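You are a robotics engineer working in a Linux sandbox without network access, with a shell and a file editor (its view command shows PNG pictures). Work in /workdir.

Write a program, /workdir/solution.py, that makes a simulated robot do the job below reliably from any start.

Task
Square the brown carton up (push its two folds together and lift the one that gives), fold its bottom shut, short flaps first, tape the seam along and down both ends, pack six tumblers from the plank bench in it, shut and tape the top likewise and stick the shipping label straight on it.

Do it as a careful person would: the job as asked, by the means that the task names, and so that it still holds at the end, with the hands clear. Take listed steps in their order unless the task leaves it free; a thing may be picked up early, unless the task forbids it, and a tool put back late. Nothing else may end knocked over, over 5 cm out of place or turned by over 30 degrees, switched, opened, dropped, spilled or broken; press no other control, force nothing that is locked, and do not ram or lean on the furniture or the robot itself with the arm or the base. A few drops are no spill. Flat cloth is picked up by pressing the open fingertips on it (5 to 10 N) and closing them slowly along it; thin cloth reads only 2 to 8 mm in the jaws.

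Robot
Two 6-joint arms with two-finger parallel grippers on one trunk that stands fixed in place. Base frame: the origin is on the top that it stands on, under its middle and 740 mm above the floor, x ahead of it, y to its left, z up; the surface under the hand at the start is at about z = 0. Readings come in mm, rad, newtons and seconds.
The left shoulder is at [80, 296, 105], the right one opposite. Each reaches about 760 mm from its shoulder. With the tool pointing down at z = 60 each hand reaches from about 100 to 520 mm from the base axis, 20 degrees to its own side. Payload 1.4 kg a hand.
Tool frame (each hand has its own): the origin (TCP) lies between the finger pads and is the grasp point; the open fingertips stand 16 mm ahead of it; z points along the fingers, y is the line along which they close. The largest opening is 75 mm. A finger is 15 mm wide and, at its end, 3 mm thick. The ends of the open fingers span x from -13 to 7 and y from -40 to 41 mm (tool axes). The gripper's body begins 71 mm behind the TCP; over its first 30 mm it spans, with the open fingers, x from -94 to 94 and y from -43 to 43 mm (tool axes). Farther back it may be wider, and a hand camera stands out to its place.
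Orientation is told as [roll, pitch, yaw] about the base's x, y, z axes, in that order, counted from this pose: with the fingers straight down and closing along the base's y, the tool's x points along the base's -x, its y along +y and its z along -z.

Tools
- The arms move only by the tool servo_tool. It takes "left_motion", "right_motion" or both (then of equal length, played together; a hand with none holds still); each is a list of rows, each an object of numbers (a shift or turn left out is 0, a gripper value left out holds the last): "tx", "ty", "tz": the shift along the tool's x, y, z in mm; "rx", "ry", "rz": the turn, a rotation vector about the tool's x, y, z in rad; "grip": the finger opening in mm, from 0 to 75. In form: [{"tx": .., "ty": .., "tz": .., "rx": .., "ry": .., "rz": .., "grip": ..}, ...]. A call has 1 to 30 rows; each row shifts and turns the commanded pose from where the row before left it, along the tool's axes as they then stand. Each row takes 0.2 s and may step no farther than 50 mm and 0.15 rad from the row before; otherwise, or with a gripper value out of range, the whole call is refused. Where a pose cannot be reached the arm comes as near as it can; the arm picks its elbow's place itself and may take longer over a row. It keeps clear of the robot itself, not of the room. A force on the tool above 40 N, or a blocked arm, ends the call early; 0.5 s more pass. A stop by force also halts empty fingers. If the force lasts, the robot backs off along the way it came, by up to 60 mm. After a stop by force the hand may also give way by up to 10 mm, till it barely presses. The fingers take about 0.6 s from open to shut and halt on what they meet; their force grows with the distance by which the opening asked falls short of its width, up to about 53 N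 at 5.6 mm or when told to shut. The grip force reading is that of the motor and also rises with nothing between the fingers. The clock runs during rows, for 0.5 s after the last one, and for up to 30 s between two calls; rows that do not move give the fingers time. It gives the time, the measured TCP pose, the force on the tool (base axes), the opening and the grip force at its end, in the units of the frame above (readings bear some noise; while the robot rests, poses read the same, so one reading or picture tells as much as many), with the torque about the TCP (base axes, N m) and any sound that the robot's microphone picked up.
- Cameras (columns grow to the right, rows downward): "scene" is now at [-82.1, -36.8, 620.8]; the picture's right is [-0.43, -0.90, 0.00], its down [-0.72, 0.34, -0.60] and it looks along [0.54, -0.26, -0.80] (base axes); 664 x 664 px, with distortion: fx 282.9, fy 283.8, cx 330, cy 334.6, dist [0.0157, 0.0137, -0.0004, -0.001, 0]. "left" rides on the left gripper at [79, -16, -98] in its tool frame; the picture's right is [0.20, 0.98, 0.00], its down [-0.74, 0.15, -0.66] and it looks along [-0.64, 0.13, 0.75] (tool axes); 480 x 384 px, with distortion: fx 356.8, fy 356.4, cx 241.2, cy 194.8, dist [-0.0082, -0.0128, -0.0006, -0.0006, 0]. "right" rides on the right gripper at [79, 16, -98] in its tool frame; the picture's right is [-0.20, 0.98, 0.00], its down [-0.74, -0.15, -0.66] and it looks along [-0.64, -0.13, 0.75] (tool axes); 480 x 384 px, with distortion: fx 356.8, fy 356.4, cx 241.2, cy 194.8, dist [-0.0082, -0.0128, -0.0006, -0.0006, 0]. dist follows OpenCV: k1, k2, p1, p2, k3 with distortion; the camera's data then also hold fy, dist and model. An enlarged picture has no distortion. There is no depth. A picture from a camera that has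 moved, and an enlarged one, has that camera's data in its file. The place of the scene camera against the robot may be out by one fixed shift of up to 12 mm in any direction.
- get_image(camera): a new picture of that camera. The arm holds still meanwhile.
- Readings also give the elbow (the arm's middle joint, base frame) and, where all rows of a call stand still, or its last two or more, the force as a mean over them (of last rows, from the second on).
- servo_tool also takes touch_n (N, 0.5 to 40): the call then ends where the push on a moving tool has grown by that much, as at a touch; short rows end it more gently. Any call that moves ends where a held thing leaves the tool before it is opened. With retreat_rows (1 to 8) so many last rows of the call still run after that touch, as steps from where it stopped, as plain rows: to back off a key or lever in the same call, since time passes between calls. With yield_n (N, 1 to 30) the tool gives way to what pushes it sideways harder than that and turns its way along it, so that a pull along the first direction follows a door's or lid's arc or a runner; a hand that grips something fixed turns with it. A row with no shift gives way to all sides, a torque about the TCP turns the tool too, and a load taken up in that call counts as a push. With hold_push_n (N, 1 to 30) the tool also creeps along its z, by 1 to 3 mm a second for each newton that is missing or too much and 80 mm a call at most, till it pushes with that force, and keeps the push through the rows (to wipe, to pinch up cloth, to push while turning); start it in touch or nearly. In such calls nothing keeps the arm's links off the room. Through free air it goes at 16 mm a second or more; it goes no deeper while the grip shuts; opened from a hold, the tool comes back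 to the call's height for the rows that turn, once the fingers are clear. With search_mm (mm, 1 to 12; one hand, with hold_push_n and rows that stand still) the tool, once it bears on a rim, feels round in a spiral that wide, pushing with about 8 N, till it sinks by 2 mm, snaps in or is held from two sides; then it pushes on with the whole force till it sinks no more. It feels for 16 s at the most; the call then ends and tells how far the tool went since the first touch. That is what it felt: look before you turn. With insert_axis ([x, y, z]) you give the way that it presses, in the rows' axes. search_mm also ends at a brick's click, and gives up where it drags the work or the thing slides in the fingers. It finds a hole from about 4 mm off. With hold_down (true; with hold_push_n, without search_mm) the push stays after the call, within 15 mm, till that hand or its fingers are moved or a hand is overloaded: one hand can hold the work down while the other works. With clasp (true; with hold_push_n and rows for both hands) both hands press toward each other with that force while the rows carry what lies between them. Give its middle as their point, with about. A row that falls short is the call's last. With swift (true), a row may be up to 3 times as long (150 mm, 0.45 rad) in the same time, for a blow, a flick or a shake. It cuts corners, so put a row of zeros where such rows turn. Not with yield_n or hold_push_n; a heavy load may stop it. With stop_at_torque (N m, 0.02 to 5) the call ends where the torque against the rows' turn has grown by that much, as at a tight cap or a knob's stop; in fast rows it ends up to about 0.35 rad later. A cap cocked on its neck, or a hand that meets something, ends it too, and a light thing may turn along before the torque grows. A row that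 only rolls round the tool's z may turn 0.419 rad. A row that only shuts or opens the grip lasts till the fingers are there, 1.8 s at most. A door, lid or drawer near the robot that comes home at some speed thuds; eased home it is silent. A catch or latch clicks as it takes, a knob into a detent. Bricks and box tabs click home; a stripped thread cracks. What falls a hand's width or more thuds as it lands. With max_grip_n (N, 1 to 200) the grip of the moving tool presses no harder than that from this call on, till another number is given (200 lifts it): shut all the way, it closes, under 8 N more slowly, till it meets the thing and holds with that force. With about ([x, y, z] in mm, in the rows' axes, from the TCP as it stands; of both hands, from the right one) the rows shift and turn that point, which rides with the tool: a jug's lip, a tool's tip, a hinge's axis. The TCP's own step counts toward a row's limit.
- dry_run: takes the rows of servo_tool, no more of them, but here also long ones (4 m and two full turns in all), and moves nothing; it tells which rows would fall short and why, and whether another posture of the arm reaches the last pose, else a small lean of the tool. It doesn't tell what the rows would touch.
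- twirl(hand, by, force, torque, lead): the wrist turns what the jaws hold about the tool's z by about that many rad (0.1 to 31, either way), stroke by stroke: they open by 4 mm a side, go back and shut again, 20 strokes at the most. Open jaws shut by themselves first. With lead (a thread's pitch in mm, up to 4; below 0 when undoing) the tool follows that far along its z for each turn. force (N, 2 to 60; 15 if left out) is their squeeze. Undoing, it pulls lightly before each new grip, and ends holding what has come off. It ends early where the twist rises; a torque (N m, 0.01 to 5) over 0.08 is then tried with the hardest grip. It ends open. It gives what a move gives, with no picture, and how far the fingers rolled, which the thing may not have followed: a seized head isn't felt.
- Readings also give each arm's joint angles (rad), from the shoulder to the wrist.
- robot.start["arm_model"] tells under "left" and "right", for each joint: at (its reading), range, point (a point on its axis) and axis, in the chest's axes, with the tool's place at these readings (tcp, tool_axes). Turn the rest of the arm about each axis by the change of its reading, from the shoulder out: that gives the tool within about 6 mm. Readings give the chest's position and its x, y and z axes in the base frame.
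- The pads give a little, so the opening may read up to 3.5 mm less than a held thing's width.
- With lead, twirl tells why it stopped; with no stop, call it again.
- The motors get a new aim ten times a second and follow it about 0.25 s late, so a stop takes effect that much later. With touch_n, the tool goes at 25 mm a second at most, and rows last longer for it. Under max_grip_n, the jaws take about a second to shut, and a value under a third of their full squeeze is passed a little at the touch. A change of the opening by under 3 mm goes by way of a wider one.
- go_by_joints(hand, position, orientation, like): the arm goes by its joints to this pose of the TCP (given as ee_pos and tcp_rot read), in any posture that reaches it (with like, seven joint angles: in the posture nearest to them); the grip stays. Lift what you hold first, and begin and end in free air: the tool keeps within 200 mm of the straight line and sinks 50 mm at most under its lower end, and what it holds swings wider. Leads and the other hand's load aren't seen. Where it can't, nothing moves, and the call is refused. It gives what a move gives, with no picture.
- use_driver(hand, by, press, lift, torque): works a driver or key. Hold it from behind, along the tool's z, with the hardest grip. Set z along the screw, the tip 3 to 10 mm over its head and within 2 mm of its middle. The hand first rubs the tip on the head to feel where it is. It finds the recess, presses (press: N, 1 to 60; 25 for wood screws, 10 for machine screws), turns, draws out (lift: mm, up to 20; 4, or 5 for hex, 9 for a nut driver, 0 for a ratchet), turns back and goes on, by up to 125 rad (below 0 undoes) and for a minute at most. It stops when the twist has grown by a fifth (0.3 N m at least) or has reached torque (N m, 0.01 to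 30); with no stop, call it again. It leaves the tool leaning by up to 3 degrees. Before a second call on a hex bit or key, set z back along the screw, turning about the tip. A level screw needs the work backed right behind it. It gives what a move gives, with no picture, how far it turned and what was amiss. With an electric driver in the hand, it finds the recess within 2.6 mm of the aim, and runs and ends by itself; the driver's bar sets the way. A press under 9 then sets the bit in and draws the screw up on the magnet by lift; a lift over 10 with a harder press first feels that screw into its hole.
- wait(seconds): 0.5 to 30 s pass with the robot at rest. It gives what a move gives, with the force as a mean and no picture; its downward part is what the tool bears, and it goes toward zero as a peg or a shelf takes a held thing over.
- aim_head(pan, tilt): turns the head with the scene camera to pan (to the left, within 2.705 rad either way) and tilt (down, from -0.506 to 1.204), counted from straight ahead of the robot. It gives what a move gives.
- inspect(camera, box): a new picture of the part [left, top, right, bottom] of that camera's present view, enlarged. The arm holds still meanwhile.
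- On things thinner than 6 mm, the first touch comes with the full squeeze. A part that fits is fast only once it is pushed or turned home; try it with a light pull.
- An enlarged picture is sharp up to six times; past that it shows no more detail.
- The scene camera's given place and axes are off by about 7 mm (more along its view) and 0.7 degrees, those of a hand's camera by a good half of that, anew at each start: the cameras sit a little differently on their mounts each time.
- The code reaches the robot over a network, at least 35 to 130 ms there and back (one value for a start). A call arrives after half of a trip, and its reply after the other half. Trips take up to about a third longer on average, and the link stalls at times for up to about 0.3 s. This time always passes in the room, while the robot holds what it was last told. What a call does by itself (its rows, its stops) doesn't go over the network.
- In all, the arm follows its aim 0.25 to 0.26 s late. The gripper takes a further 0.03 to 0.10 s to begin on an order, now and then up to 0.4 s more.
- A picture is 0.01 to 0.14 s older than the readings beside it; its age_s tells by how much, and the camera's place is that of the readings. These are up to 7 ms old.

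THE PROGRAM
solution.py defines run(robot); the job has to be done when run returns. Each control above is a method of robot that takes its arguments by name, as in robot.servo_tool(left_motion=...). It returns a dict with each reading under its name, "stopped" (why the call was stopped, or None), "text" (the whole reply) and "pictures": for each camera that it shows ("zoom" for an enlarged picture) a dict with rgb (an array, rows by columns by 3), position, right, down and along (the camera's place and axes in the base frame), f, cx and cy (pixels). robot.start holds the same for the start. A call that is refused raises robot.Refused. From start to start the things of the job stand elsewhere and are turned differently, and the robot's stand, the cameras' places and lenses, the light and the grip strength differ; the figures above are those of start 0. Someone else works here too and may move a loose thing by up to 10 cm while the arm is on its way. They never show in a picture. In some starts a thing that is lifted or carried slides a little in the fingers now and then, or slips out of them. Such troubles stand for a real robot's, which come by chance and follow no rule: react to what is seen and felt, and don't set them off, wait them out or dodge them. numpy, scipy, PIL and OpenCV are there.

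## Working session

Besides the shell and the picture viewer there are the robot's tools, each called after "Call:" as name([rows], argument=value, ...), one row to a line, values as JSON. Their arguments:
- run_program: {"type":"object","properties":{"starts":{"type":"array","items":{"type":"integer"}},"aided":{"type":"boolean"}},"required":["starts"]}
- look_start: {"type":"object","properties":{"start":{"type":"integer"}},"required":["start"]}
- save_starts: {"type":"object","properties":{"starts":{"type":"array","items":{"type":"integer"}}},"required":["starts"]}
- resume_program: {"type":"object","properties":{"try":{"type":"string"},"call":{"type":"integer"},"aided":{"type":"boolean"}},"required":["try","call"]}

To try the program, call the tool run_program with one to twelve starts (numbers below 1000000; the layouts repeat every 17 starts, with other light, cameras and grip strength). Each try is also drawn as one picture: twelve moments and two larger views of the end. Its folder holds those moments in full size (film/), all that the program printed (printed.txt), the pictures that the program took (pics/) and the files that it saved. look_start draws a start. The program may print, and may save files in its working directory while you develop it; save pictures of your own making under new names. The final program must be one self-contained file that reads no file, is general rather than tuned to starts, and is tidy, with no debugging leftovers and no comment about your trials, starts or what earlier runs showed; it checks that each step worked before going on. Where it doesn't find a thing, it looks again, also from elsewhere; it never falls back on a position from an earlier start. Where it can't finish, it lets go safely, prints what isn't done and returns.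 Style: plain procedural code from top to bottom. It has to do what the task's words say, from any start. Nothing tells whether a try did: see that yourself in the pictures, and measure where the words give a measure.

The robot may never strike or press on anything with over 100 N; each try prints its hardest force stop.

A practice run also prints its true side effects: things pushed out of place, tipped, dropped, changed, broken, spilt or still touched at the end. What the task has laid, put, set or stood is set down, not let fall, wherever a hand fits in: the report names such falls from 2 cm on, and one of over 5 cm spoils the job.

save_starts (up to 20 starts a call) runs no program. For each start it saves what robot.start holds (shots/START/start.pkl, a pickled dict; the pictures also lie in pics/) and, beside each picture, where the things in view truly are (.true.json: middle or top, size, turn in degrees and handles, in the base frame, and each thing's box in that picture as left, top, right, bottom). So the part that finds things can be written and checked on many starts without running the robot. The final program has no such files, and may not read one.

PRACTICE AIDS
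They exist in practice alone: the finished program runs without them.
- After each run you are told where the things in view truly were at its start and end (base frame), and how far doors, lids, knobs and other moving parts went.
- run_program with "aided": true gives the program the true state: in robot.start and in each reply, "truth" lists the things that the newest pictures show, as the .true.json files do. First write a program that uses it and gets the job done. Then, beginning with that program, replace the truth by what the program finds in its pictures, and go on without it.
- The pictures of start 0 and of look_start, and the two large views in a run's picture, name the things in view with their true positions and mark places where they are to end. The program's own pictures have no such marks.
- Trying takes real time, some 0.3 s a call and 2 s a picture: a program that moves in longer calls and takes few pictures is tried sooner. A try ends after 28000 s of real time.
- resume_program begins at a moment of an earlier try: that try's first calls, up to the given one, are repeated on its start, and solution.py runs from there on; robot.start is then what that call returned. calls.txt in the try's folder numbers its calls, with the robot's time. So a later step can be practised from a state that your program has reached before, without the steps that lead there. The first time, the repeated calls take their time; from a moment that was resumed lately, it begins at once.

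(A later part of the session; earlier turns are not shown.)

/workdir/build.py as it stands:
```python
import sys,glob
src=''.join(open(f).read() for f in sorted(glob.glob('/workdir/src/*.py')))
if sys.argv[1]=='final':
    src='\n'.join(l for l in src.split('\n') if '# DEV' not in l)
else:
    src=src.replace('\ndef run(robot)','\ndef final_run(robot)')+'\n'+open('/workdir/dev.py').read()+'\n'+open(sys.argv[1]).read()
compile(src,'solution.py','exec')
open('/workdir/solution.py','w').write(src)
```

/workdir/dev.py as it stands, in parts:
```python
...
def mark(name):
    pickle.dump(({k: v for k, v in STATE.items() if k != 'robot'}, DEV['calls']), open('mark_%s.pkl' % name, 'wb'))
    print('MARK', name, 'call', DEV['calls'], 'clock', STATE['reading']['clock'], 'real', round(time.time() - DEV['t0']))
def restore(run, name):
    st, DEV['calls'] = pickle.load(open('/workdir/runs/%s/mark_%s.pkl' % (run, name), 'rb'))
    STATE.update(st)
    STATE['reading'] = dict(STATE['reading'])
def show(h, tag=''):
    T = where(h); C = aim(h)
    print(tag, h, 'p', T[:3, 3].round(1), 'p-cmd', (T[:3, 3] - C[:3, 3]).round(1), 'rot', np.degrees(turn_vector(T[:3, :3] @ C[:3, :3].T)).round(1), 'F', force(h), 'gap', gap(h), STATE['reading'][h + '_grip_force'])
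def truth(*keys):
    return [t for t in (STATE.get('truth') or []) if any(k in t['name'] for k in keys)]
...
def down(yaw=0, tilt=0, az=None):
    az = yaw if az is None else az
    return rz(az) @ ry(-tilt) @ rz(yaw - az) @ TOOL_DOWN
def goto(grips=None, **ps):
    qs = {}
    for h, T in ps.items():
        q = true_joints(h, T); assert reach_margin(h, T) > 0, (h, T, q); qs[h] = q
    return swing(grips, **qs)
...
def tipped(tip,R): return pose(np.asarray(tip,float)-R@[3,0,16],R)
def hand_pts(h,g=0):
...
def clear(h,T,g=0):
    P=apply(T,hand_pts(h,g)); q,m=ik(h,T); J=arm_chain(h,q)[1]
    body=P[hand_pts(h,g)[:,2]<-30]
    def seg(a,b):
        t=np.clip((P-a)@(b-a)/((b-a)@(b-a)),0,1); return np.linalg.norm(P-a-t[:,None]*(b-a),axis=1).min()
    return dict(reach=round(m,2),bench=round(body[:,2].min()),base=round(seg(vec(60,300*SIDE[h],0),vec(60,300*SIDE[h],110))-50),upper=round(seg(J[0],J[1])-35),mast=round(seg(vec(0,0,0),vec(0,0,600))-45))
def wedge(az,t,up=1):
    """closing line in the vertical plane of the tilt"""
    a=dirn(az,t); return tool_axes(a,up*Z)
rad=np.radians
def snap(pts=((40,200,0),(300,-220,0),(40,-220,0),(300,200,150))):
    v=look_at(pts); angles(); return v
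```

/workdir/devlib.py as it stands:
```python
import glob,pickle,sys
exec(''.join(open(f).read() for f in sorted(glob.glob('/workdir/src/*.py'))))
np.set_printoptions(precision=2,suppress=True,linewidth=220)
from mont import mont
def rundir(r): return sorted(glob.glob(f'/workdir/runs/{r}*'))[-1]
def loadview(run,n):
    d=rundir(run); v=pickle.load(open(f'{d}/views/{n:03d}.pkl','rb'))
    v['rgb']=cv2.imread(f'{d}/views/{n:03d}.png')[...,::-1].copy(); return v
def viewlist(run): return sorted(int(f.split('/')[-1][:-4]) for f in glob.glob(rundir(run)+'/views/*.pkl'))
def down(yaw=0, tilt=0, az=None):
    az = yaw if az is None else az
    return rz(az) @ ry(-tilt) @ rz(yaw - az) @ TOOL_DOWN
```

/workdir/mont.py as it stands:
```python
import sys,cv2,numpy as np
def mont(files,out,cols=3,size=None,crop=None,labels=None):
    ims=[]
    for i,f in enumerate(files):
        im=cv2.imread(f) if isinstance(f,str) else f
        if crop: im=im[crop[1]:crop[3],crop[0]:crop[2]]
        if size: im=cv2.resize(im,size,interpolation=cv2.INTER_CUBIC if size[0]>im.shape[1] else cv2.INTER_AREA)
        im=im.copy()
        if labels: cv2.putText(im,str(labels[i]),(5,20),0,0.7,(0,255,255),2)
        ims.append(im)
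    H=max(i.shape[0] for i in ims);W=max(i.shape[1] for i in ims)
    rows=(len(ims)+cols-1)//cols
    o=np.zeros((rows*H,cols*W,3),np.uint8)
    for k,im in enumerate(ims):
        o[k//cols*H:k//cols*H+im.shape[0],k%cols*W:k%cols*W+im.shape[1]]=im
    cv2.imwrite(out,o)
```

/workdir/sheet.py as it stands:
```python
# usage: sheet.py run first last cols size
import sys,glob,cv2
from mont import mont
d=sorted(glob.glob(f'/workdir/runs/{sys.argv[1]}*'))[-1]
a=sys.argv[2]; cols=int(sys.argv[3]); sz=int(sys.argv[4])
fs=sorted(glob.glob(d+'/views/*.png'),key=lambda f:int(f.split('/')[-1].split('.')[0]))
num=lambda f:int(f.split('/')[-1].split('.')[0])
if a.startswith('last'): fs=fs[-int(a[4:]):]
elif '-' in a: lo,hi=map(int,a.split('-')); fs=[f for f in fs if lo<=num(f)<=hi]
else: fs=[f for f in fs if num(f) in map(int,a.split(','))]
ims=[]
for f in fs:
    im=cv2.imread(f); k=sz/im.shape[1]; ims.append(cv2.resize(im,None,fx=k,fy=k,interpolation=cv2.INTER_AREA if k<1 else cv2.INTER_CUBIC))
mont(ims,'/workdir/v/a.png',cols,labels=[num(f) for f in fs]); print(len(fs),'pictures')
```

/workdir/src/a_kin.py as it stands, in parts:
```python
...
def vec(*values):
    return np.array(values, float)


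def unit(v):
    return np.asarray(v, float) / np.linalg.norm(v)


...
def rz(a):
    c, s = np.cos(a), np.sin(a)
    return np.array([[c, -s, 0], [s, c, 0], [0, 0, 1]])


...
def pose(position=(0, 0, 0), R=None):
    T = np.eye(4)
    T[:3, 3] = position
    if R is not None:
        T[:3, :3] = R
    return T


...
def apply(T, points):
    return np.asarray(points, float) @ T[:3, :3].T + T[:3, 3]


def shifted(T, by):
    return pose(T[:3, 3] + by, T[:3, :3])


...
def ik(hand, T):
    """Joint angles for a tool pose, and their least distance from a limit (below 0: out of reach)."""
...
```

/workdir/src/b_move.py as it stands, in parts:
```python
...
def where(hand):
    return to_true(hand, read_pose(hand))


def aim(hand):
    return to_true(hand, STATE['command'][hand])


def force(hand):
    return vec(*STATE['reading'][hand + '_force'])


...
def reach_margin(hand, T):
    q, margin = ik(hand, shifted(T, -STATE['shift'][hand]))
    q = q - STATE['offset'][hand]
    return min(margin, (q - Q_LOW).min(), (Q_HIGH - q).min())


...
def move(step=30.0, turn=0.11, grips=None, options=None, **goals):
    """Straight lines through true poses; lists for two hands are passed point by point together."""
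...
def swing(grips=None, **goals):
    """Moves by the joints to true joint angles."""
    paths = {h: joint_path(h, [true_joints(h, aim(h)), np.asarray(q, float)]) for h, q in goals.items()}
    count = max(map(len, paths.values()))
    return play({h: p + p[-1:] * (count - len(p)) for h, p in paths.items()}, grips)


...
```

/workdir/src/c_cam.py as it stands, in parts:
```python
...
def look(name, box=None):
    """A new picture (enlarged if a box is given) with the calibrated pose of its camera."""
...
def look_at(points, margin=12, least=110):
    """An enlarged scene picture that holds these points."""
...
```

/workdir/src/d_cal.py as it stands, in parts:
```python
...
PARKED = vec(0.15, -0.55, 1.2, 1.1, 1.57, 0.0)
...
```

View /workdir/v/a.png

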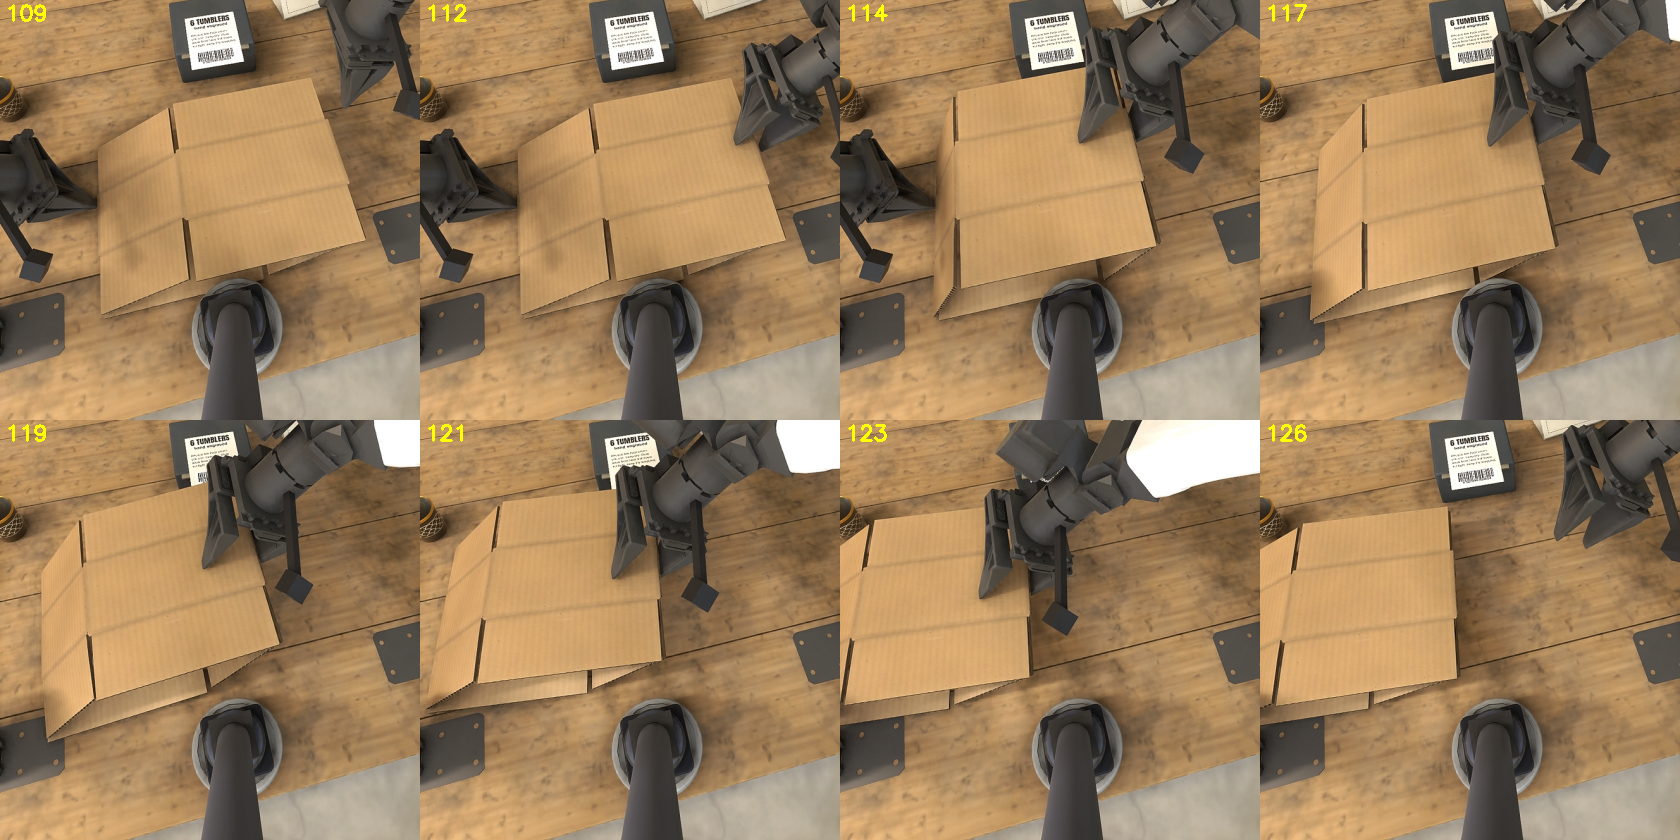

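```bash
cd /workdir
cat > e.py <<'E'
def tip(h): return apply(where(h),[3,0,16])
def feel(h,by,n=9):
    s=move(**{h:shifted(aim(h),by)},step=5,options={'touch_n':n}); print('feel',h,tip(h).round(1),force(h),s); return tip(h)
def experiment():
    restore('009_start2','dragged')
    RL=wedge(rad(-72),0.65,-1); RR=wedge(rad(90),0.3,1)
    x=192
    goto({'left':0,'right':0},left=tipped((x,162,60),RL),right=tipped((x,-202,60),RR))
    move(left=tipped((x,162,20),RL),right=tipped((x,-202,20),RR),step=15)
    zl=feel('left',-35*Z)[2]; zr=feel('right',-35*Z)[2]
    move(left=tipped((x,162,zl+1),RL),right=tipped((x,-202,zr+1),RR),step=3)
    move(left=tipped((x,140,zl+1),RL),right=tipped((x,-175,zr+1),RR),step=3); show('left'); show('right')
    snap(); mark('squeezed')
    def both(a,pre):
        s=min(1,a/80); yl=150-90*s
        d=unit(vec(0,200+134*np.cos(rad(a)),-134*np.sin(rad(a))))
        return tipped((x,yl,zl+2),wedge(rad(-72),0.65+0.33*s,-1)), tipped(vec(x,yl-204-134*np.cos(rad(a)),zr+134*np.sin(rad(a)))+d*pre,RR)
    def go(*ap):
        P=[both(a,p) for a,p in ap]; move(left=[p[0] for p in P],right=[p[1] for p in P],step=8); snap(); show('left'); show('right')
    go((5,28),(10,26),(20,20),(30,15))
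    go((45,14),(60,13),(75,13),(90,12))
    go((105,12),(115,12),(128,12))
    go((115,5),(100,0),(85,-8),(70,-15),(55,-25),(45,-40))
E
python3 build.py e.py
```

```text
(no output)
```

Call:
resume_program(try="009_start2", call=100, aided=true)

```text
start 2: the program ran to its end; ended at 197 s after 9 calls; force stops 1, the hardest at 40 N; side effects: none; picture: runs/017_start2/film.png
truly, at the start (base frame, mm): tumbler middle [269.0, 6.0, 29.0], turned -106.0 degrees; brown carton inside top [144.0, -153.0, 74.0], turned -86.0 degrees; tumbler middle [337.0, 95.0, 29.0], turned -98.0 degrees; tumbler middle [184.0, 84.0, 29.0], turned -82.0 degrees; tumbler middle [309.0, 208.0, 29.0], turned -109.0 degrees; tumbler middle [212.0, 179.0, 29.0], turned -66.0 degrees; tumbler middle [186.0, 9.0, 29.0], turned -96.0 degrees; shipping label middle [384.0, -43.0, 75.0], turned -92.0 degrees; brown carton back top flap middle [275.0, -283.0, 11.0], turned to 0.0 degrees (shut 90.0, open 0.0); carton leaflet middle [591.0, -367.0, 133.0], turned -81.0 degrees; brown carton back wall middle [194.0, -289.0, 11.0], turned to 178.0 degrees (shut 90.0, open 0.0); brown carton front top flap middle [264.0, -143.0, 2.0], turned to 0.0 degrees (shut 90.0, open 0.0); brown carton left top flap middle [258.0, -114.0, 8.0], turned to 0.0 degrees (shut 90.0, open 0.0); label feeder middle [417.0, -45.0, 38.0], turned -92.0 degrees; red tape gun middle [173.0, -487.0, 29.0], turned 15.0 degrees; brown carton left wall middle [181.0, -120.0, 8.0], turned to 2.0 degrees (shut 90.0, open 0.0)
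truly, at the end (base frame, mm): brown carton middle [167.0, 38.0, 2.0], turned -92.0 degrees; tumbler middle [378.0, 433.0, 29.0], turned -65.0 degrees; brown carton inside top [127.0, 39.0, 74.0], turned -92.0 degrees; tumbler middle [217.0, 434.0, 29.0], turned -21.0 degrees; tumbler middle [381.0, 277.0, 29.0], turned -33.0 degrees; shipping label middle [384.0, -43.0, 75.0], turned -92.0 degrees; brown carton right wall middle [162.0, -132.0, 4.0], turned to 2.0 degrees (shut 90.0, open 0.0); brown carton left wall middle [167.0, 68.0, 8.0], turned to 2.0 degrees (shut 90.0, open 0.0); brown carton left top flap middle [245.0, 66.0, 8.0], turned to 0.0 degrees (shut 90.0, open 0.0); brown carton back wall middle [163.0, -101.0, 11.0], turned to 178.0 degrees (shut 90.0, open 0.0); brown carton back top flap middle [244.0, -104.0, 10.0], turned to 0.1 degrees (shut 90.0, open 0.0); brown carton front top flap middle [248.0, 36.0, 2.0], turned to 0.1 degrees (shut 90.0, open 0.0); brown carton left bottom flap middle [90.0, 71.0, 8.0], turned to -0.0 degrees (shut 90.0, open 0.0); brown carton back bottom flap middle [81.0, -99.0, 11.0], turned to 0.0 degrees (shut 90.0, open 0.0); brown carton front bottom flap middle [85.0, 41.0, 2.0], turned to 0.4 degrees (shut 90.0, open 0.0); red tape gun middle [173.0, -487.0, 29.0], turned 15.0 degrees
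truly, parts that move: brown carton back top flap turns from 90 (shut) to 0 (open) degrees: 0 at the start, 0 to 0.1 on the way, 0.1 at the end; brown carton back wall turns from 90 (shut) to 0 (open) degrees: 178 at the start, 178 to 178 on the way, 178 at the end; brown carton front top flap turns from 90 (shut) to 0 (open) degrees: 0 at the start, 0 to 0.1 on the way, 0.1 at the end; brown carton left top flap turns from 90 (shut) to 0 (open) degrees: 0 at the start, 0 to 0 on the way, 0 at the end; brown carton left wall turns from 90 (shut) to 0 (open) degrees: 2 at the start, 2 to 2 on the way, 2 at the end; brown carton left bottom flap turns from 90 (shut) to 0 (open) degrees: 0 at the start, 0 to 0 on the way, -0 at the end; brown carton front bottom flap turns from 90 (shut) to 0 (open) degrees: 0.1 at the start, 0.1 to 0.4 on the way, 0.4 at the end; brown carton back bottom flap turns from 90 (shut) to 0 (open) degrees: 0 at the start, 0 to 0 on the way, 0 at the end
   STOP ["stopped in row 6 (left hand): the force on the tool changed by as much as was asked; the commanded pose now lies on the row's line, as far along as the tool got"]
feel left [190.6 162.2   6.5] [0.3 2.  0.8] stopped in row 6 (left hand): the force on the tool changed by as much as was asked; the commanded pose now lies on the row's line, as far along as the tool got
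   STOP ["stopped in row 7 (right hand): the force on the tool changed by as much as was asked; the commanded pose now lies on the row's line, as far along as the tool got"]
feel right [ 192.6 -203.3    0.3] [-1.4  0.  -0.6] stopped in row 7 (right hand): the force on the tool changed by as much as was asked; the commanded pose now lies on the row's line, as far along as the tool got
 left p [192.3 159.4  19.1] p-cmd [ 0.4  9.3 -1.1] rot [ 2.5 -0.2  1.1] F [-3.2 13.9  8.7] gap 0.0 43.6
 right p [ 193.  -193.    15.6] p-cmd [ -2.  -13.3  -0.9] rot [-3.  -0.3  0.1] F [ 1.3 -7.5  5. ] gap 0.0 43.7
   C=([164,48,4.0],-90,1) Ft=0.1 I=([124,47,76.0],-90,None) K=178.0 Kb=0.0 Kt=0.0 L=2.0 Lb=0.0 Lt=0.0
MARK squeezed call 107 clock 194.2 real 10
   STOP ['stopped in row 8 (left hand): the force on the tool passed its limit at 40 N (the readings are from after the stop); the commanded pose is now the measured one']
   C=([167,38,2.0],-92,0) Ft=0.1 I=([127,39,74.0],-92,None) K=178.0 Kb=0.0 Kt=0.1 L=2.0 Lb=-0.0 Lt=0.0
 left p [194.5 156.7  22.1] p-cmd [0. 0. 0.] rot [0. 0. 0.] F [0.4 3.6 2.4] gap 0.0 0.1
 right p [ 188.5 -202.3   36.9] p-cmd [0. 0. 0.] rot [0. 0. 0.] F [ 0.4 -1.1  0.1] gap 0.0 43.7
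Traceback (most recent call last):
  File "solution.py", line 515, in run
    experiment()
    ~~~~~~~~~~^^
  File "solution.py", line 564, in experiment
    go((45,14),(60,13),(75,13),(90,12))
    ~~^^^^^^^^^^^^^^^^^^^^^^^^^^^^^^^^^
  File "solution.py", line 562, in go
    P=[both(a,p) for a,p in ap]; move(left=[p[0] for p in P],right=[p[1] for p in P],step=8); snap(); show('left'); show('right')
                                 ~~~~^^^^^^^^^^^^^^^^^^^^^^^^^^^^^^^^^^^^^^^^^^^^^^^^^^^^^^^
  File "solution.py", line 249, in move
    raise Trouble('the %s hand cannot reach along its way' % h)
<run_path>.Trouble: the left hand cannot reach along its way

MARK end call 109 clock 196.4 real 14
```

```bash
cd /workdir; python3 sheet.py 017 last5 5 380
```

```text
2 pictures
```

View /workdir/v/a.png

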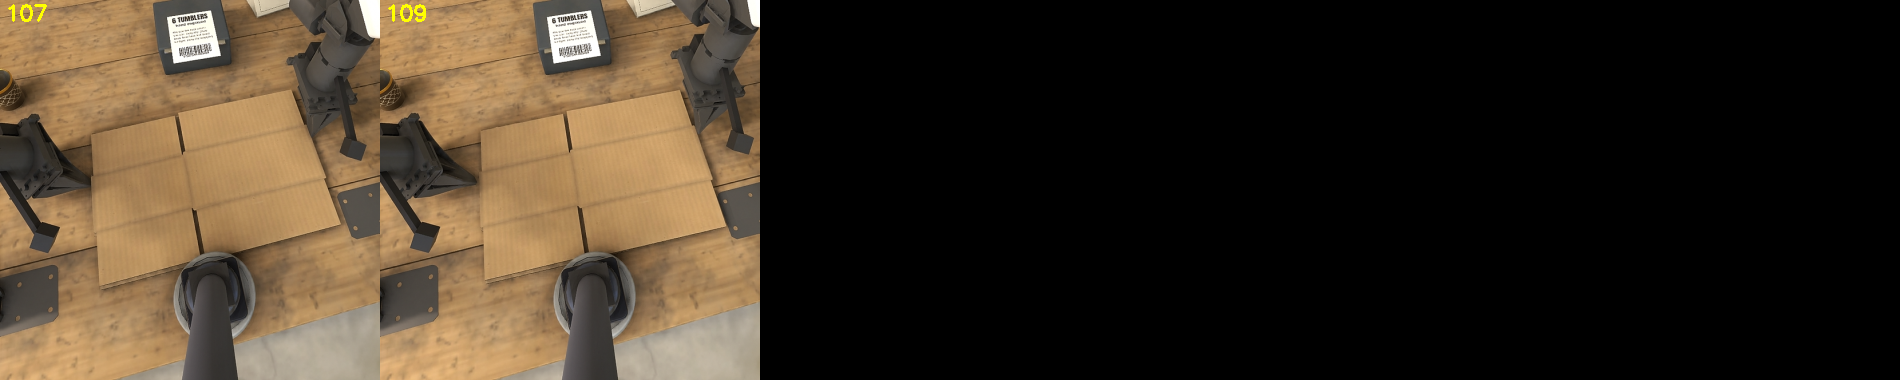

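```bash
cd /workdir
cat > t.py <<'E'
from devlib import *
exec(open('dev.py').read())
def lean(T,yl,x0):
    P=apply(T,hand_pts('left')); P=P[hand_pts('left')[:,2]<-10]
    P=P[(np.abs(P[:,0]-x0)<122)]
    d=np.hypot(P[:,1]-yl,P[:,2]); P=P[d<150]
    return np.degrees(np.arctan2(P[:,2],-(P[:,1]-yl))).min() if len(P) else 180
for x,x0,yl in ((192,163,150),(192,163,120),(240,215,150),(192,163,80)):
    best=[]
    for az in range(-180,10,10):
      for t in np.arange(0.6,1.3,0.05):
        for r in np.arange(-3.1,3.1,0.2):
            R=wedge(rad(az),t,-1)@rz(r); T=tipped((x,yl+2,1),R)
            if ik('left',T)[1]<0.1: continue
            c=clear('left',T)
            if c['bench']>8 and c['base']>28 and c['upper']>28: best.append((round(lean(T,yl,x0)),az,round(t,2),round(r,1),list(c.values())))
    print(x,yl,str(sorted(best)[-4:]).replace('np.float64',''))
E
python3 t.py
```

```text
192 150 [(110, -80, (0.8), (-0.1), [(0.26), 23, 32, 40, 178]), (110, -70, (0.85), (-0.1), [(0.12), 18, 39, 45, 160]), (111, -130, (0.75), (-2.7), [(0.14), 10, 47, 53, 198]), (111, -90, (0.8), (-0.3), [(0.37), 11, 37, 42, 190])]
192 120 [(116, -80, (0.9), (-0.1), [(0.18), 14, 47, 55, 159]), (118, -80, (0.95), (-0.1), [(0.15), 9, 42, 50, 162]), (118, -80, (0.95), (0.1), [(0.16), 16, 31, 40, 169]), (119, -90, (0.95), (-0.1), [(0.31), 9, 35, 38, 179])]
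240 150 [(118, -80, (0.95), (0.1), [(0.39), 16, 36, 37, 218]), (119, -90, (0.95), (-0.1), [(0.55), 9, 45, 45, 233]), (119, -70, (1.0), (0.1), [(0.22), 11, 34, 40, 196]), (121, -80, (1.0), (0.1), [(0.38), 11, 33, 35, 221])]
192 80 [(118, -80, (0.95), (-0.1), [(0.12), 9, 79, 74, 127]), (118, -80, (0.95), (0.1), [(0.14), 16, 70, 75, 133]), (119, -90, (0.95), (-0.1), [(0.27), 9, 70, 72, 148]), (121, -80, (1.0), (0.1), [(0.11), 11, 65, 72, 136])]
```

```bash
cd /workdir; cat >> dev.py <<'E'
def tip(h,y=0): return apply(where(h),[3,y,16])
def feel(h,by,n=9,y=0):
    s=move(**{h:shifted(aim(h),by)},step=5,options={'touch_n':n}); print('feel',h,tip(h,y).round(1),bool(s)); return tip(h,y)
def at(p,R,local): return pose(np.asarray(p,float)-R@np.asarray(local,float),R)
E
sed -i "s/print('   STOP', \[l for l in reading\['text'\].split('\\\\n') if 'stopped' in l or 'out of reach' in l\])/print('   STOP', [l[:150] for l in reading['text'].split('\\\\n') if ('stopped' in l and 'as was asked' not in l) or 'out of reach' in l])/" src/b_move.py; grep -n STOP src/b_move.py
cat > e.py <<'E'
def experiment():
    restore('009_start2','dragged')
    RL=wedge(rad(-78),0.8,-1); RR=wedge(rad(90),0.35,1); F=(3,-25,16)
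    x=192
    print(clear('right',at((x,-198,0),RR,F),50))
    goto({'left':0,'right':50},left=tipped((x,156,60),RL),right=at((x,-198,60),RR,F))
    move(left=tipped((x,156,20),RL),right=at((x,-198,20),RR,F),step=15)
    zl=feel('left',-35*Z)[2]; zr=feel('right',-35*Z,y=-25)[2]
    move(left=tipped((x,156,zl-3),RL),right=at((x,-198,zr+2),RR,F),step=3)
    arc=lambda a,dy,dz: at(vec(x,-50-140*np.cos(rad(a))+dy,140*np.sin(rad(a))+dz),RR,F)
    def go(*ap):
        move(right=[arc(*p) for p in ap],step=8); snap(); show('right')
    go((0,25,zr+3),(5,27,0),(10,26,-2),(20,22,-6),(30,18,-8))
    go((45,14,-10),(60,13,-10),(75,13,-12),(90,12,-16),(100,8,-22))
    mark('at100')
    go((105,5,-34))
    move(left=shifted(aim('left'),vec(30,20,60))); swing(left=PARKED); snap()
    go((115,0,-34),(125,-3,-32))
    go((135,-6,-30),(145,-10,-28))
    go((130,-15,-10),(115,-20,5),(100,-20,15),(85,-25,20),(70,-25,30))
E
python3 build.py e.py
```

```text
106:            print('   STOP', [l[:150] for l in reading['text'].split('\n') if ('stopped' in l and 'as was asked' not in l) or 'out of reach' in l])  # DEV
```

Call:
resume_program(try="009_start2", call=100, aided=true)

```text
start 2: the program ran to its end; ended at 218 s after 21 calls; force stops 0; side effects: none; picture: runs/018_start2/film.png
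truly, at the start (base frame, mm): tumbler middle [269.0, 6.0, 29.0], turned -106.0 degrees; brown carton inside top [144.0, -153.0, 74.0], turned -86.0 degrees; tumbler middle [337.0, 95.0, 29.0], turned -98.0 degrees; tumbler middle [184.0, 84.0, 29.0], turned -82.0 degrees; tumbler middle [309.0, 208.0, 29.0], turned -109.0 degrees; tumbler middle [212.0, 179.0, 29.0], turned -66.0 degrees; tumbler middle [186.0, 9.0, 29.0], turned -96.0 degrees; shipping label middle [384.0, -43.0, 75.0], turned -92.0 degrees; brown carton back top flap middle [275.0, -283.0, 11.0], turned to 0.0 degrees (shut 90.0, open 0.0); carton leaflet middle [591.0, -367.0, 133.0], turned -81.0 degrees; brown carton back wall middle [194.0, -289.0, 11.0], turned to 178.0 degrees (shut 90.0, open 0.0); brown carton front top flap middle [264.0, -143.0, 2.0], turned to 0.0 degrees (shut 90.0, open 0.0); brown carton left top flap middle [258.0, -114.0, 8.0], turned to 0.0 degrees (shut 90.0, open 0.0); label feeder middle [417.0, -45.0, 38.0], turned -92.0 degrees; red tape gun middle [173.0, -487.0, 29.0], turned 15.0 degrees; brown carton left wall middle [181.0, -120.0, 8.0], turned to 2.0 degrees (shut 90.0, open 0.0)
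truly, at the end (base frame, mm): tumbler middle [378.0, 433.0, 29.0], turned -65.0 degrees; tumbler middle [301.0, 434.0, 29.0], turned 2.0 degrees; tumbler middle [217.0, 434.0, 29.0], turned -21.0 degrees; tumbler middle [379.0, 356.0, 29.0], turned -12.0 degrees; tumbler middle [300.0, 357.0, 29.0], turned -37.0 degrees; tumbler middle [381.0, 277.0, 29.0], turned -33.0 degrees; shipping label middle [384.0, -43.0, 75.0], turned -92.0 degrees; brown carton right top flap middle [242.0, -63.0, 73.0], turned to -0.1 degrees (shut 90.0, open 0.0); brown carton right wall middle [166.0, -51.0, 74.0], turned to 86.7 degrees (shut 90.0, open 0.0); brown carton back top flap middle [262.0, 33.0, 145.0], turned to 0.0 degrees (shut 90.0, open 0.0); brown carton back wall middle [181.0, 46.0, 145.0], turned to 93.3 degrees (shut 90.0, open 0.0); brown carton right bottom flap middle [89.0, -39.0, 73.0], turned to -1.3 degrees (shut 90.0, open 0.0); brown carton back bottom flap middle [101.0, 59.0, 146.0], turned to -1.3 degrees (shut 90.0, open 0.0); brown carton front top flap middle [263.0, 41.0, 3.0], turned to 1.3 degrees (shut 90.0, open 0.0); brown carton front bottom flap middle [102.0, 67.0, 2.0], turned to 0.5 degrees (shut 90.0, open 0.0); label feeder middle [417.0, -45.0, 38.0], turned -92.0 degrees
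truly, parts that move: brown carton back top flap turns from 90 (shut) to 0 (open) degrees: 0 at the start, 0 to 0 on the way, 0 at the end; brown carton back wall turns from 90 (shut) to 0 (open) degrees: 178 at the start, 45 to 178 on the way, 93.3 at the end; brown carton front top flap turns from 90 (shut) to 0 (open) degrees: 0 at the start, 0 to 2.4 on the way, 1.3 at the end; brown carton left top flap turns from 90 (shut) to 0 (open) degrees: 0 at the start, 0 to 0 on the way, 0 at the end; brown carton left wall turns from 90 (shut) to 0 (open) degrees: 2 at the start, 2 to 120.1 on the way, 120.1 at the end; brown carton left bottom flap turns from 90 (shut) to 0 (open) degrees: 0 at the start, -1 to 0 on the way, -0.2 at the end; brown carton back bottom flap turns from 90 (shut) to 0 (open) degrees: 0 at the start, -2.7 to 2.3 on the way, -1.3 at the end; brown carton right wall turns from 90 (shut) to 0 (open) degrees: 105.9 at the start, 86.7 to 135 on the way, 86.7 at the end
{'reach': np.float64(0.55), 'bench': 46, 'base': 46, 'upper': 48, 'mast': 173}
   STOP []
feel left [189.9 155.9   7.5] True
   STOP []
feel right [ 192.5 -199.4    0.4] True
   C=([166,53,18.0],-89,9) Ft=0.1 I=([124,63,88.0],-89,None) K=178.0 Kb=2.3 Kt=0.0 L=2.0 Lb=-0.6 Lt=0.0
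 right p [ 193.7 -158.1   76.6] p-cmd [ -1.3 -22.8  -9. ] rot [-6.1 -0.4  0.4] F [ 2.4 -6.5 -1.6] gap 50.4 3.3
   C=([167,51,3.0],-90,1) I=([127,50,75.0],-90,None) K=74.1 Kt=0.0 L=105.9 Lb=-1.0 Lt=0.0 R=105.9 Rt=-0.0
 right p [193.    0.2 148.3] p-cmd [-2.  -0.1  8.8] rot [ 1.4 -0.   0.1] F [-3.3 -5.3  2.2] gap 50.4 1.5
MARK at100 call 109 clock 200.8 real 21
   C=([167,51,4.0],-90,1) I=([128,49,75.0],-90,None) K=68.2 Kt=0.0 L=111.8 Lb=-1.0 Lt=0.0 R=111.8 Rt=-0.0
 right p [194.   10.9 142.5] p-cmd [-1.   1.7 17.7] rot [ 2.7 -0.1  0.3] F [-0.7 -3.3  6.4] gap 50.3 3.9
   C=([178,53,2.0],-99,0) Ft=1.0 I=([139,59,74.0],-99,None) K=64.9 Kb=1.4 Kt=0.0 R=115.1 Rb=-1.3 Rt=-0.0
   C=([180,49,3.0],-100,1) Ft=1.3 I=([143,55,75.0],-100,None) K=47.6 Kb=-1.4 Kt=0.0 R=132.4 Rb=-1.3 Rt=-0.0
 right p [204.6  40.8 116.3] p-cmd [ 9.6 -4.5 10.1] rot [ 1.  -2.1 -1.1] F [ 0.9 -5.8  2.5] gap 50.0 0.4
   C=([180,46,4.0],-100,2) Ft=2.4 I=([143,53,77.0],-100,None) K=45.0 Kb=-2.7 Kt=0.0 R=135.0 Rb=-1.3 Rt=-0.1
 right p [204.9  46.  111.8] p-cmd [  9.9 -26.7  35.9] rot [-0.8 -1.8 -1.2] F [  0.8 -17.   18.6] gap 49.7 0.0
   Fb=0.5 Ft=1.3 I=([143,60,74.0],-99,None) K=93.3 Kb=-1.3 Kt=0.0 R=86.7 Rb=-1.3 Rt=-0.1
 right p [ 197.1 -104.1  184.5] p-cmd [ 2.1  0.8 -0.7] rot [-0.1 -0.2  0. ] F [0.8 2.1 0. ] gap 50.3 0.0
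MARK end call 121 clock 218.1 real 47
```

```bash
cd /workdir; python3 sheet.py 018 last8 4 400
```

```text
7 pictures
```

View /workdir/v/a.png

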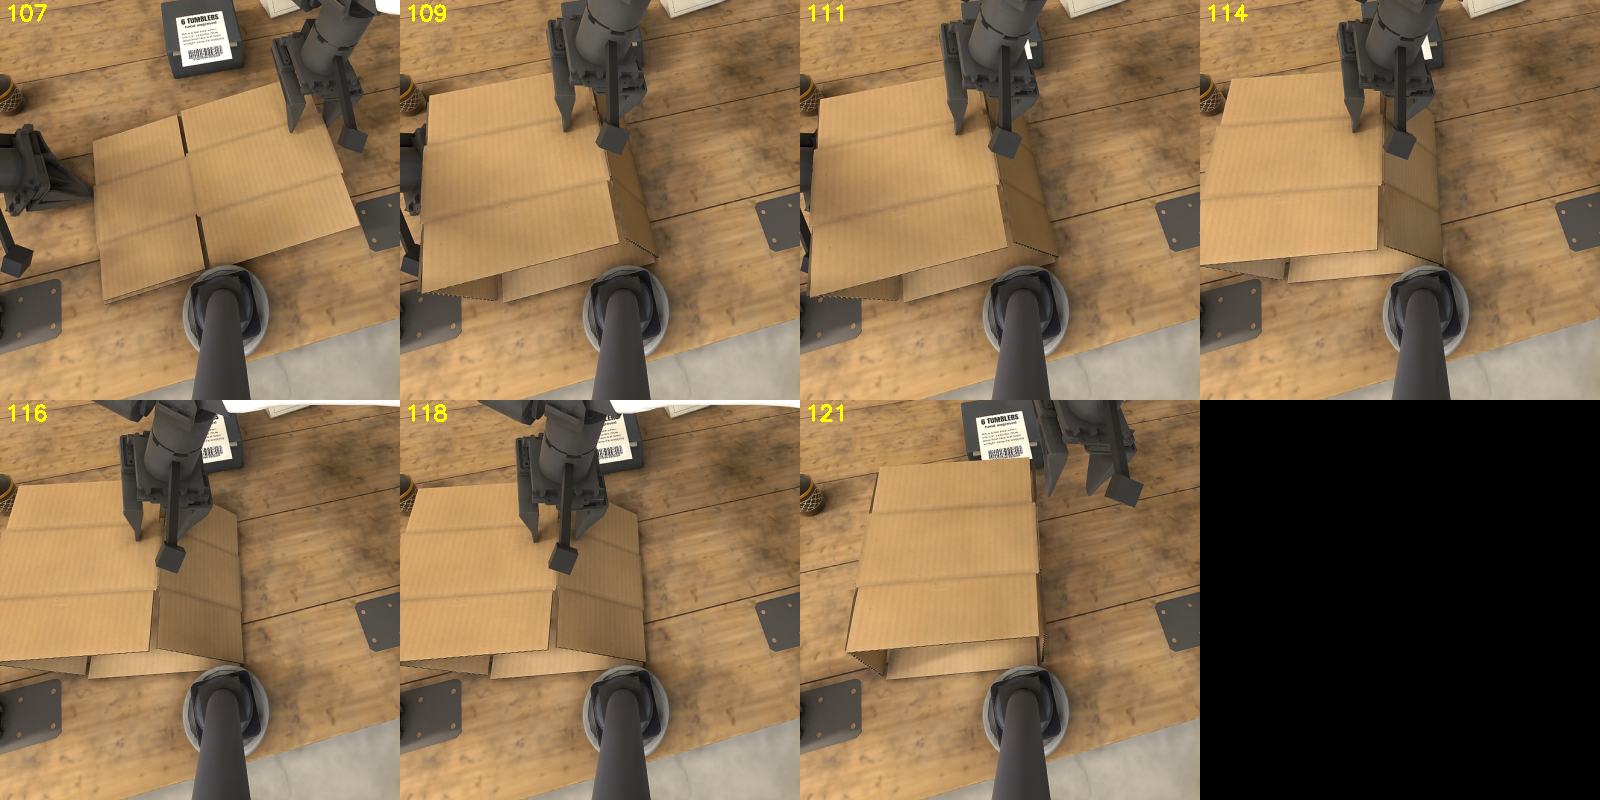

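```bash
cd /workdir
cat > e.py <<'E'
def experiment():
    restore('018_start2','end')
    swing(right=[-0.6,-0.3,1.4,1.2,1.57,0]); 
    swing(right=[0.9,-0.4,1.3,1.2,1.57,0])
    look_at([[20,-600,0],[340,-600,0],[20,-400,0],[340,-400,60]])
    print(truth('gun'))
    for p,R in (((230,-480,170),down(-0.8,0)),((300,-430,120),down(-0.5,0.0)),((290,-470,130),down(0.9,0.0)),((260,-500,110),down(1.2,0.0))):
        T=pose(p,R)
        if reach_margin('right',T)>0:
            goto({'right':75},right=T); look('right')
E
python3 build.py e.py
```

```text
(no output)
```

Call:
resume_program(try="018_start2", call=121, aided=true)

```text
start 2: the program ran to its end; ended at 232 s after 11 calls; force stops 1, the hardest at 40 N; side effects: none; picture: runs/019_start2/film.png
truly, at the start (base frame, mm): tumbler middle [269.0, 6.0, 29.0], turned -106.0 degrees; brown carton inside top [144.0, -153.0, 74.0], turned -86.0 degrees; tumbler middle [337.0, 95.0, 29.0], turned -98.0 degrees; tumbler middle [184.0, 84.0, 29.0], turned -82.0 degrees; tumbler middle [309.0, 208.0, 29.0], turned -109.0 degrees; tumbler middle [212.0, 179.0, 29.0], turned -66.0 degrees; tumbler middle [186.0, 9.0, 29.0], turned -96.0 degrees; shipping label middle [384.0, -43.0, 75.0], turned -92.0 degrees; brown carton back top flap middle [275.0, -283.0, 11.0], turned to 0.0 degrees (shut 90.0, open 0.0); carton leaflet middle [591.0, -367.0, 133.0], turned -81.0 degrees; brown carton back wall middle [194.0, -289.0, 11.0], turned to 178.0 degrees (shut 90.0, open 0.0); brown carton front top flap middle [264.0, -143.0, 2.0], turned to 0.0 degrees (shut 90.0, open 0.0); brown carton left top flap middle [258.0, -114.0, 8.0], turned to 0.0 degrees (shut 90.0, open 0.0); label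 feeder middle [417.0, -45.0, 38.0], turned -92.0 degrees; red tape gun middle [173.0, -487.0, 29.0], turned 15.0 degrees; brown carton left wall middle [181.0, -120.0, 8.0], turned to 2.0 degrees (shut 90.0, open 0.0)
truly, at the end (base frame, mm): brown carton middle [185.0, 65.0, 2.0], turned -98.0 degrees; tumbler middle [378.0, 433.0, 29.0], turned -65.0 degrees; brown carton inside top [146.0, 70.0, 74.0], turned -98.0 degrees; tumbler middle [301.0, 434.0, 29.0], turned 2.0 degrees; tumbler middle [217.0, 434.0, 29.0], turned -21.0 degrees; tumbler middle [379.0, 356.0, 29.0], turned -12.0 degrees; tumbler middle [300.0, 357.0, 29.0], turned -37.0 degrees; tumbler middle [381.0, 277.0, 29.0], turned -33.0 degrees; shipping label middle [384.0, -43.0, 75.0], turned -92.0 degrees; red tape gun middle [173.0, -487.0, 29.0], turned 15.0 degrees; carton leaflet middle [591.0, -367.0, 133.0], turned -81.0 degrees; brown carton back top flap middle [248.0, -77.0, 51.0], turned to -0.0 degrees (shut 90.0, open 0.0); brown carton back wall middle [167.0, -66.0, 51.0], turned to 161.2 degrees (shut 90.0, open 0.0)
truly, parts that move: brown carton back top flap turns from 90 (shut) to 0 (open) degrees: 0 at the start, 0 to 0 on the way, -0 at the end; brown carton back wall turns from 90 (shut) to 0 (open) degrees: 178 at the start, 118.1 to 178 on the way, 161.2 at the end; brown carton front top flap turns from 90 (shut) to 0 (open) degrees: 0 at the start, 0 to 1.2 on the way, 1.1 at the end; brown carton left top flap turns from 90 (shut) to 0 (open) degrees: 0 at the start, -0.1 to 0 on the way, -0.1 at the end; brown carton left wall turns from 90 (shut) to 0 (open) degrees: 2 at the start, 2 to 61.9 on the way, 18.8 at the end; brown carton left bottom flap turns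 from 90 (shut) to 0 (open) degrees: 0 at the start, -0.9 to 0 on the way, -0.8 at the end; brown carton back bottom flap turns from 90 (shut) to 0 (open) degrees: 0 at the start, 0 to 2.3 on the way, 1.4 at the end; brown carton front bottom flap turns from 90 (shut) to 0 (open) degrees: 0.1 at the start, 0.1 to 1.1 on the way, 1 at the end
[]
   STOP ['right hand out of reach, approached as far as the arm can: row 11 (row 11: joint 4 at its end (1 is at the shoulder); short by 20.0 mm and 0.087 rad)']
MARK end call 132 clock 231.9 real 43
```

```bash
cd /workdir; python3 sheet.py 019 last8 3 660
```

```text
5 pictures
```

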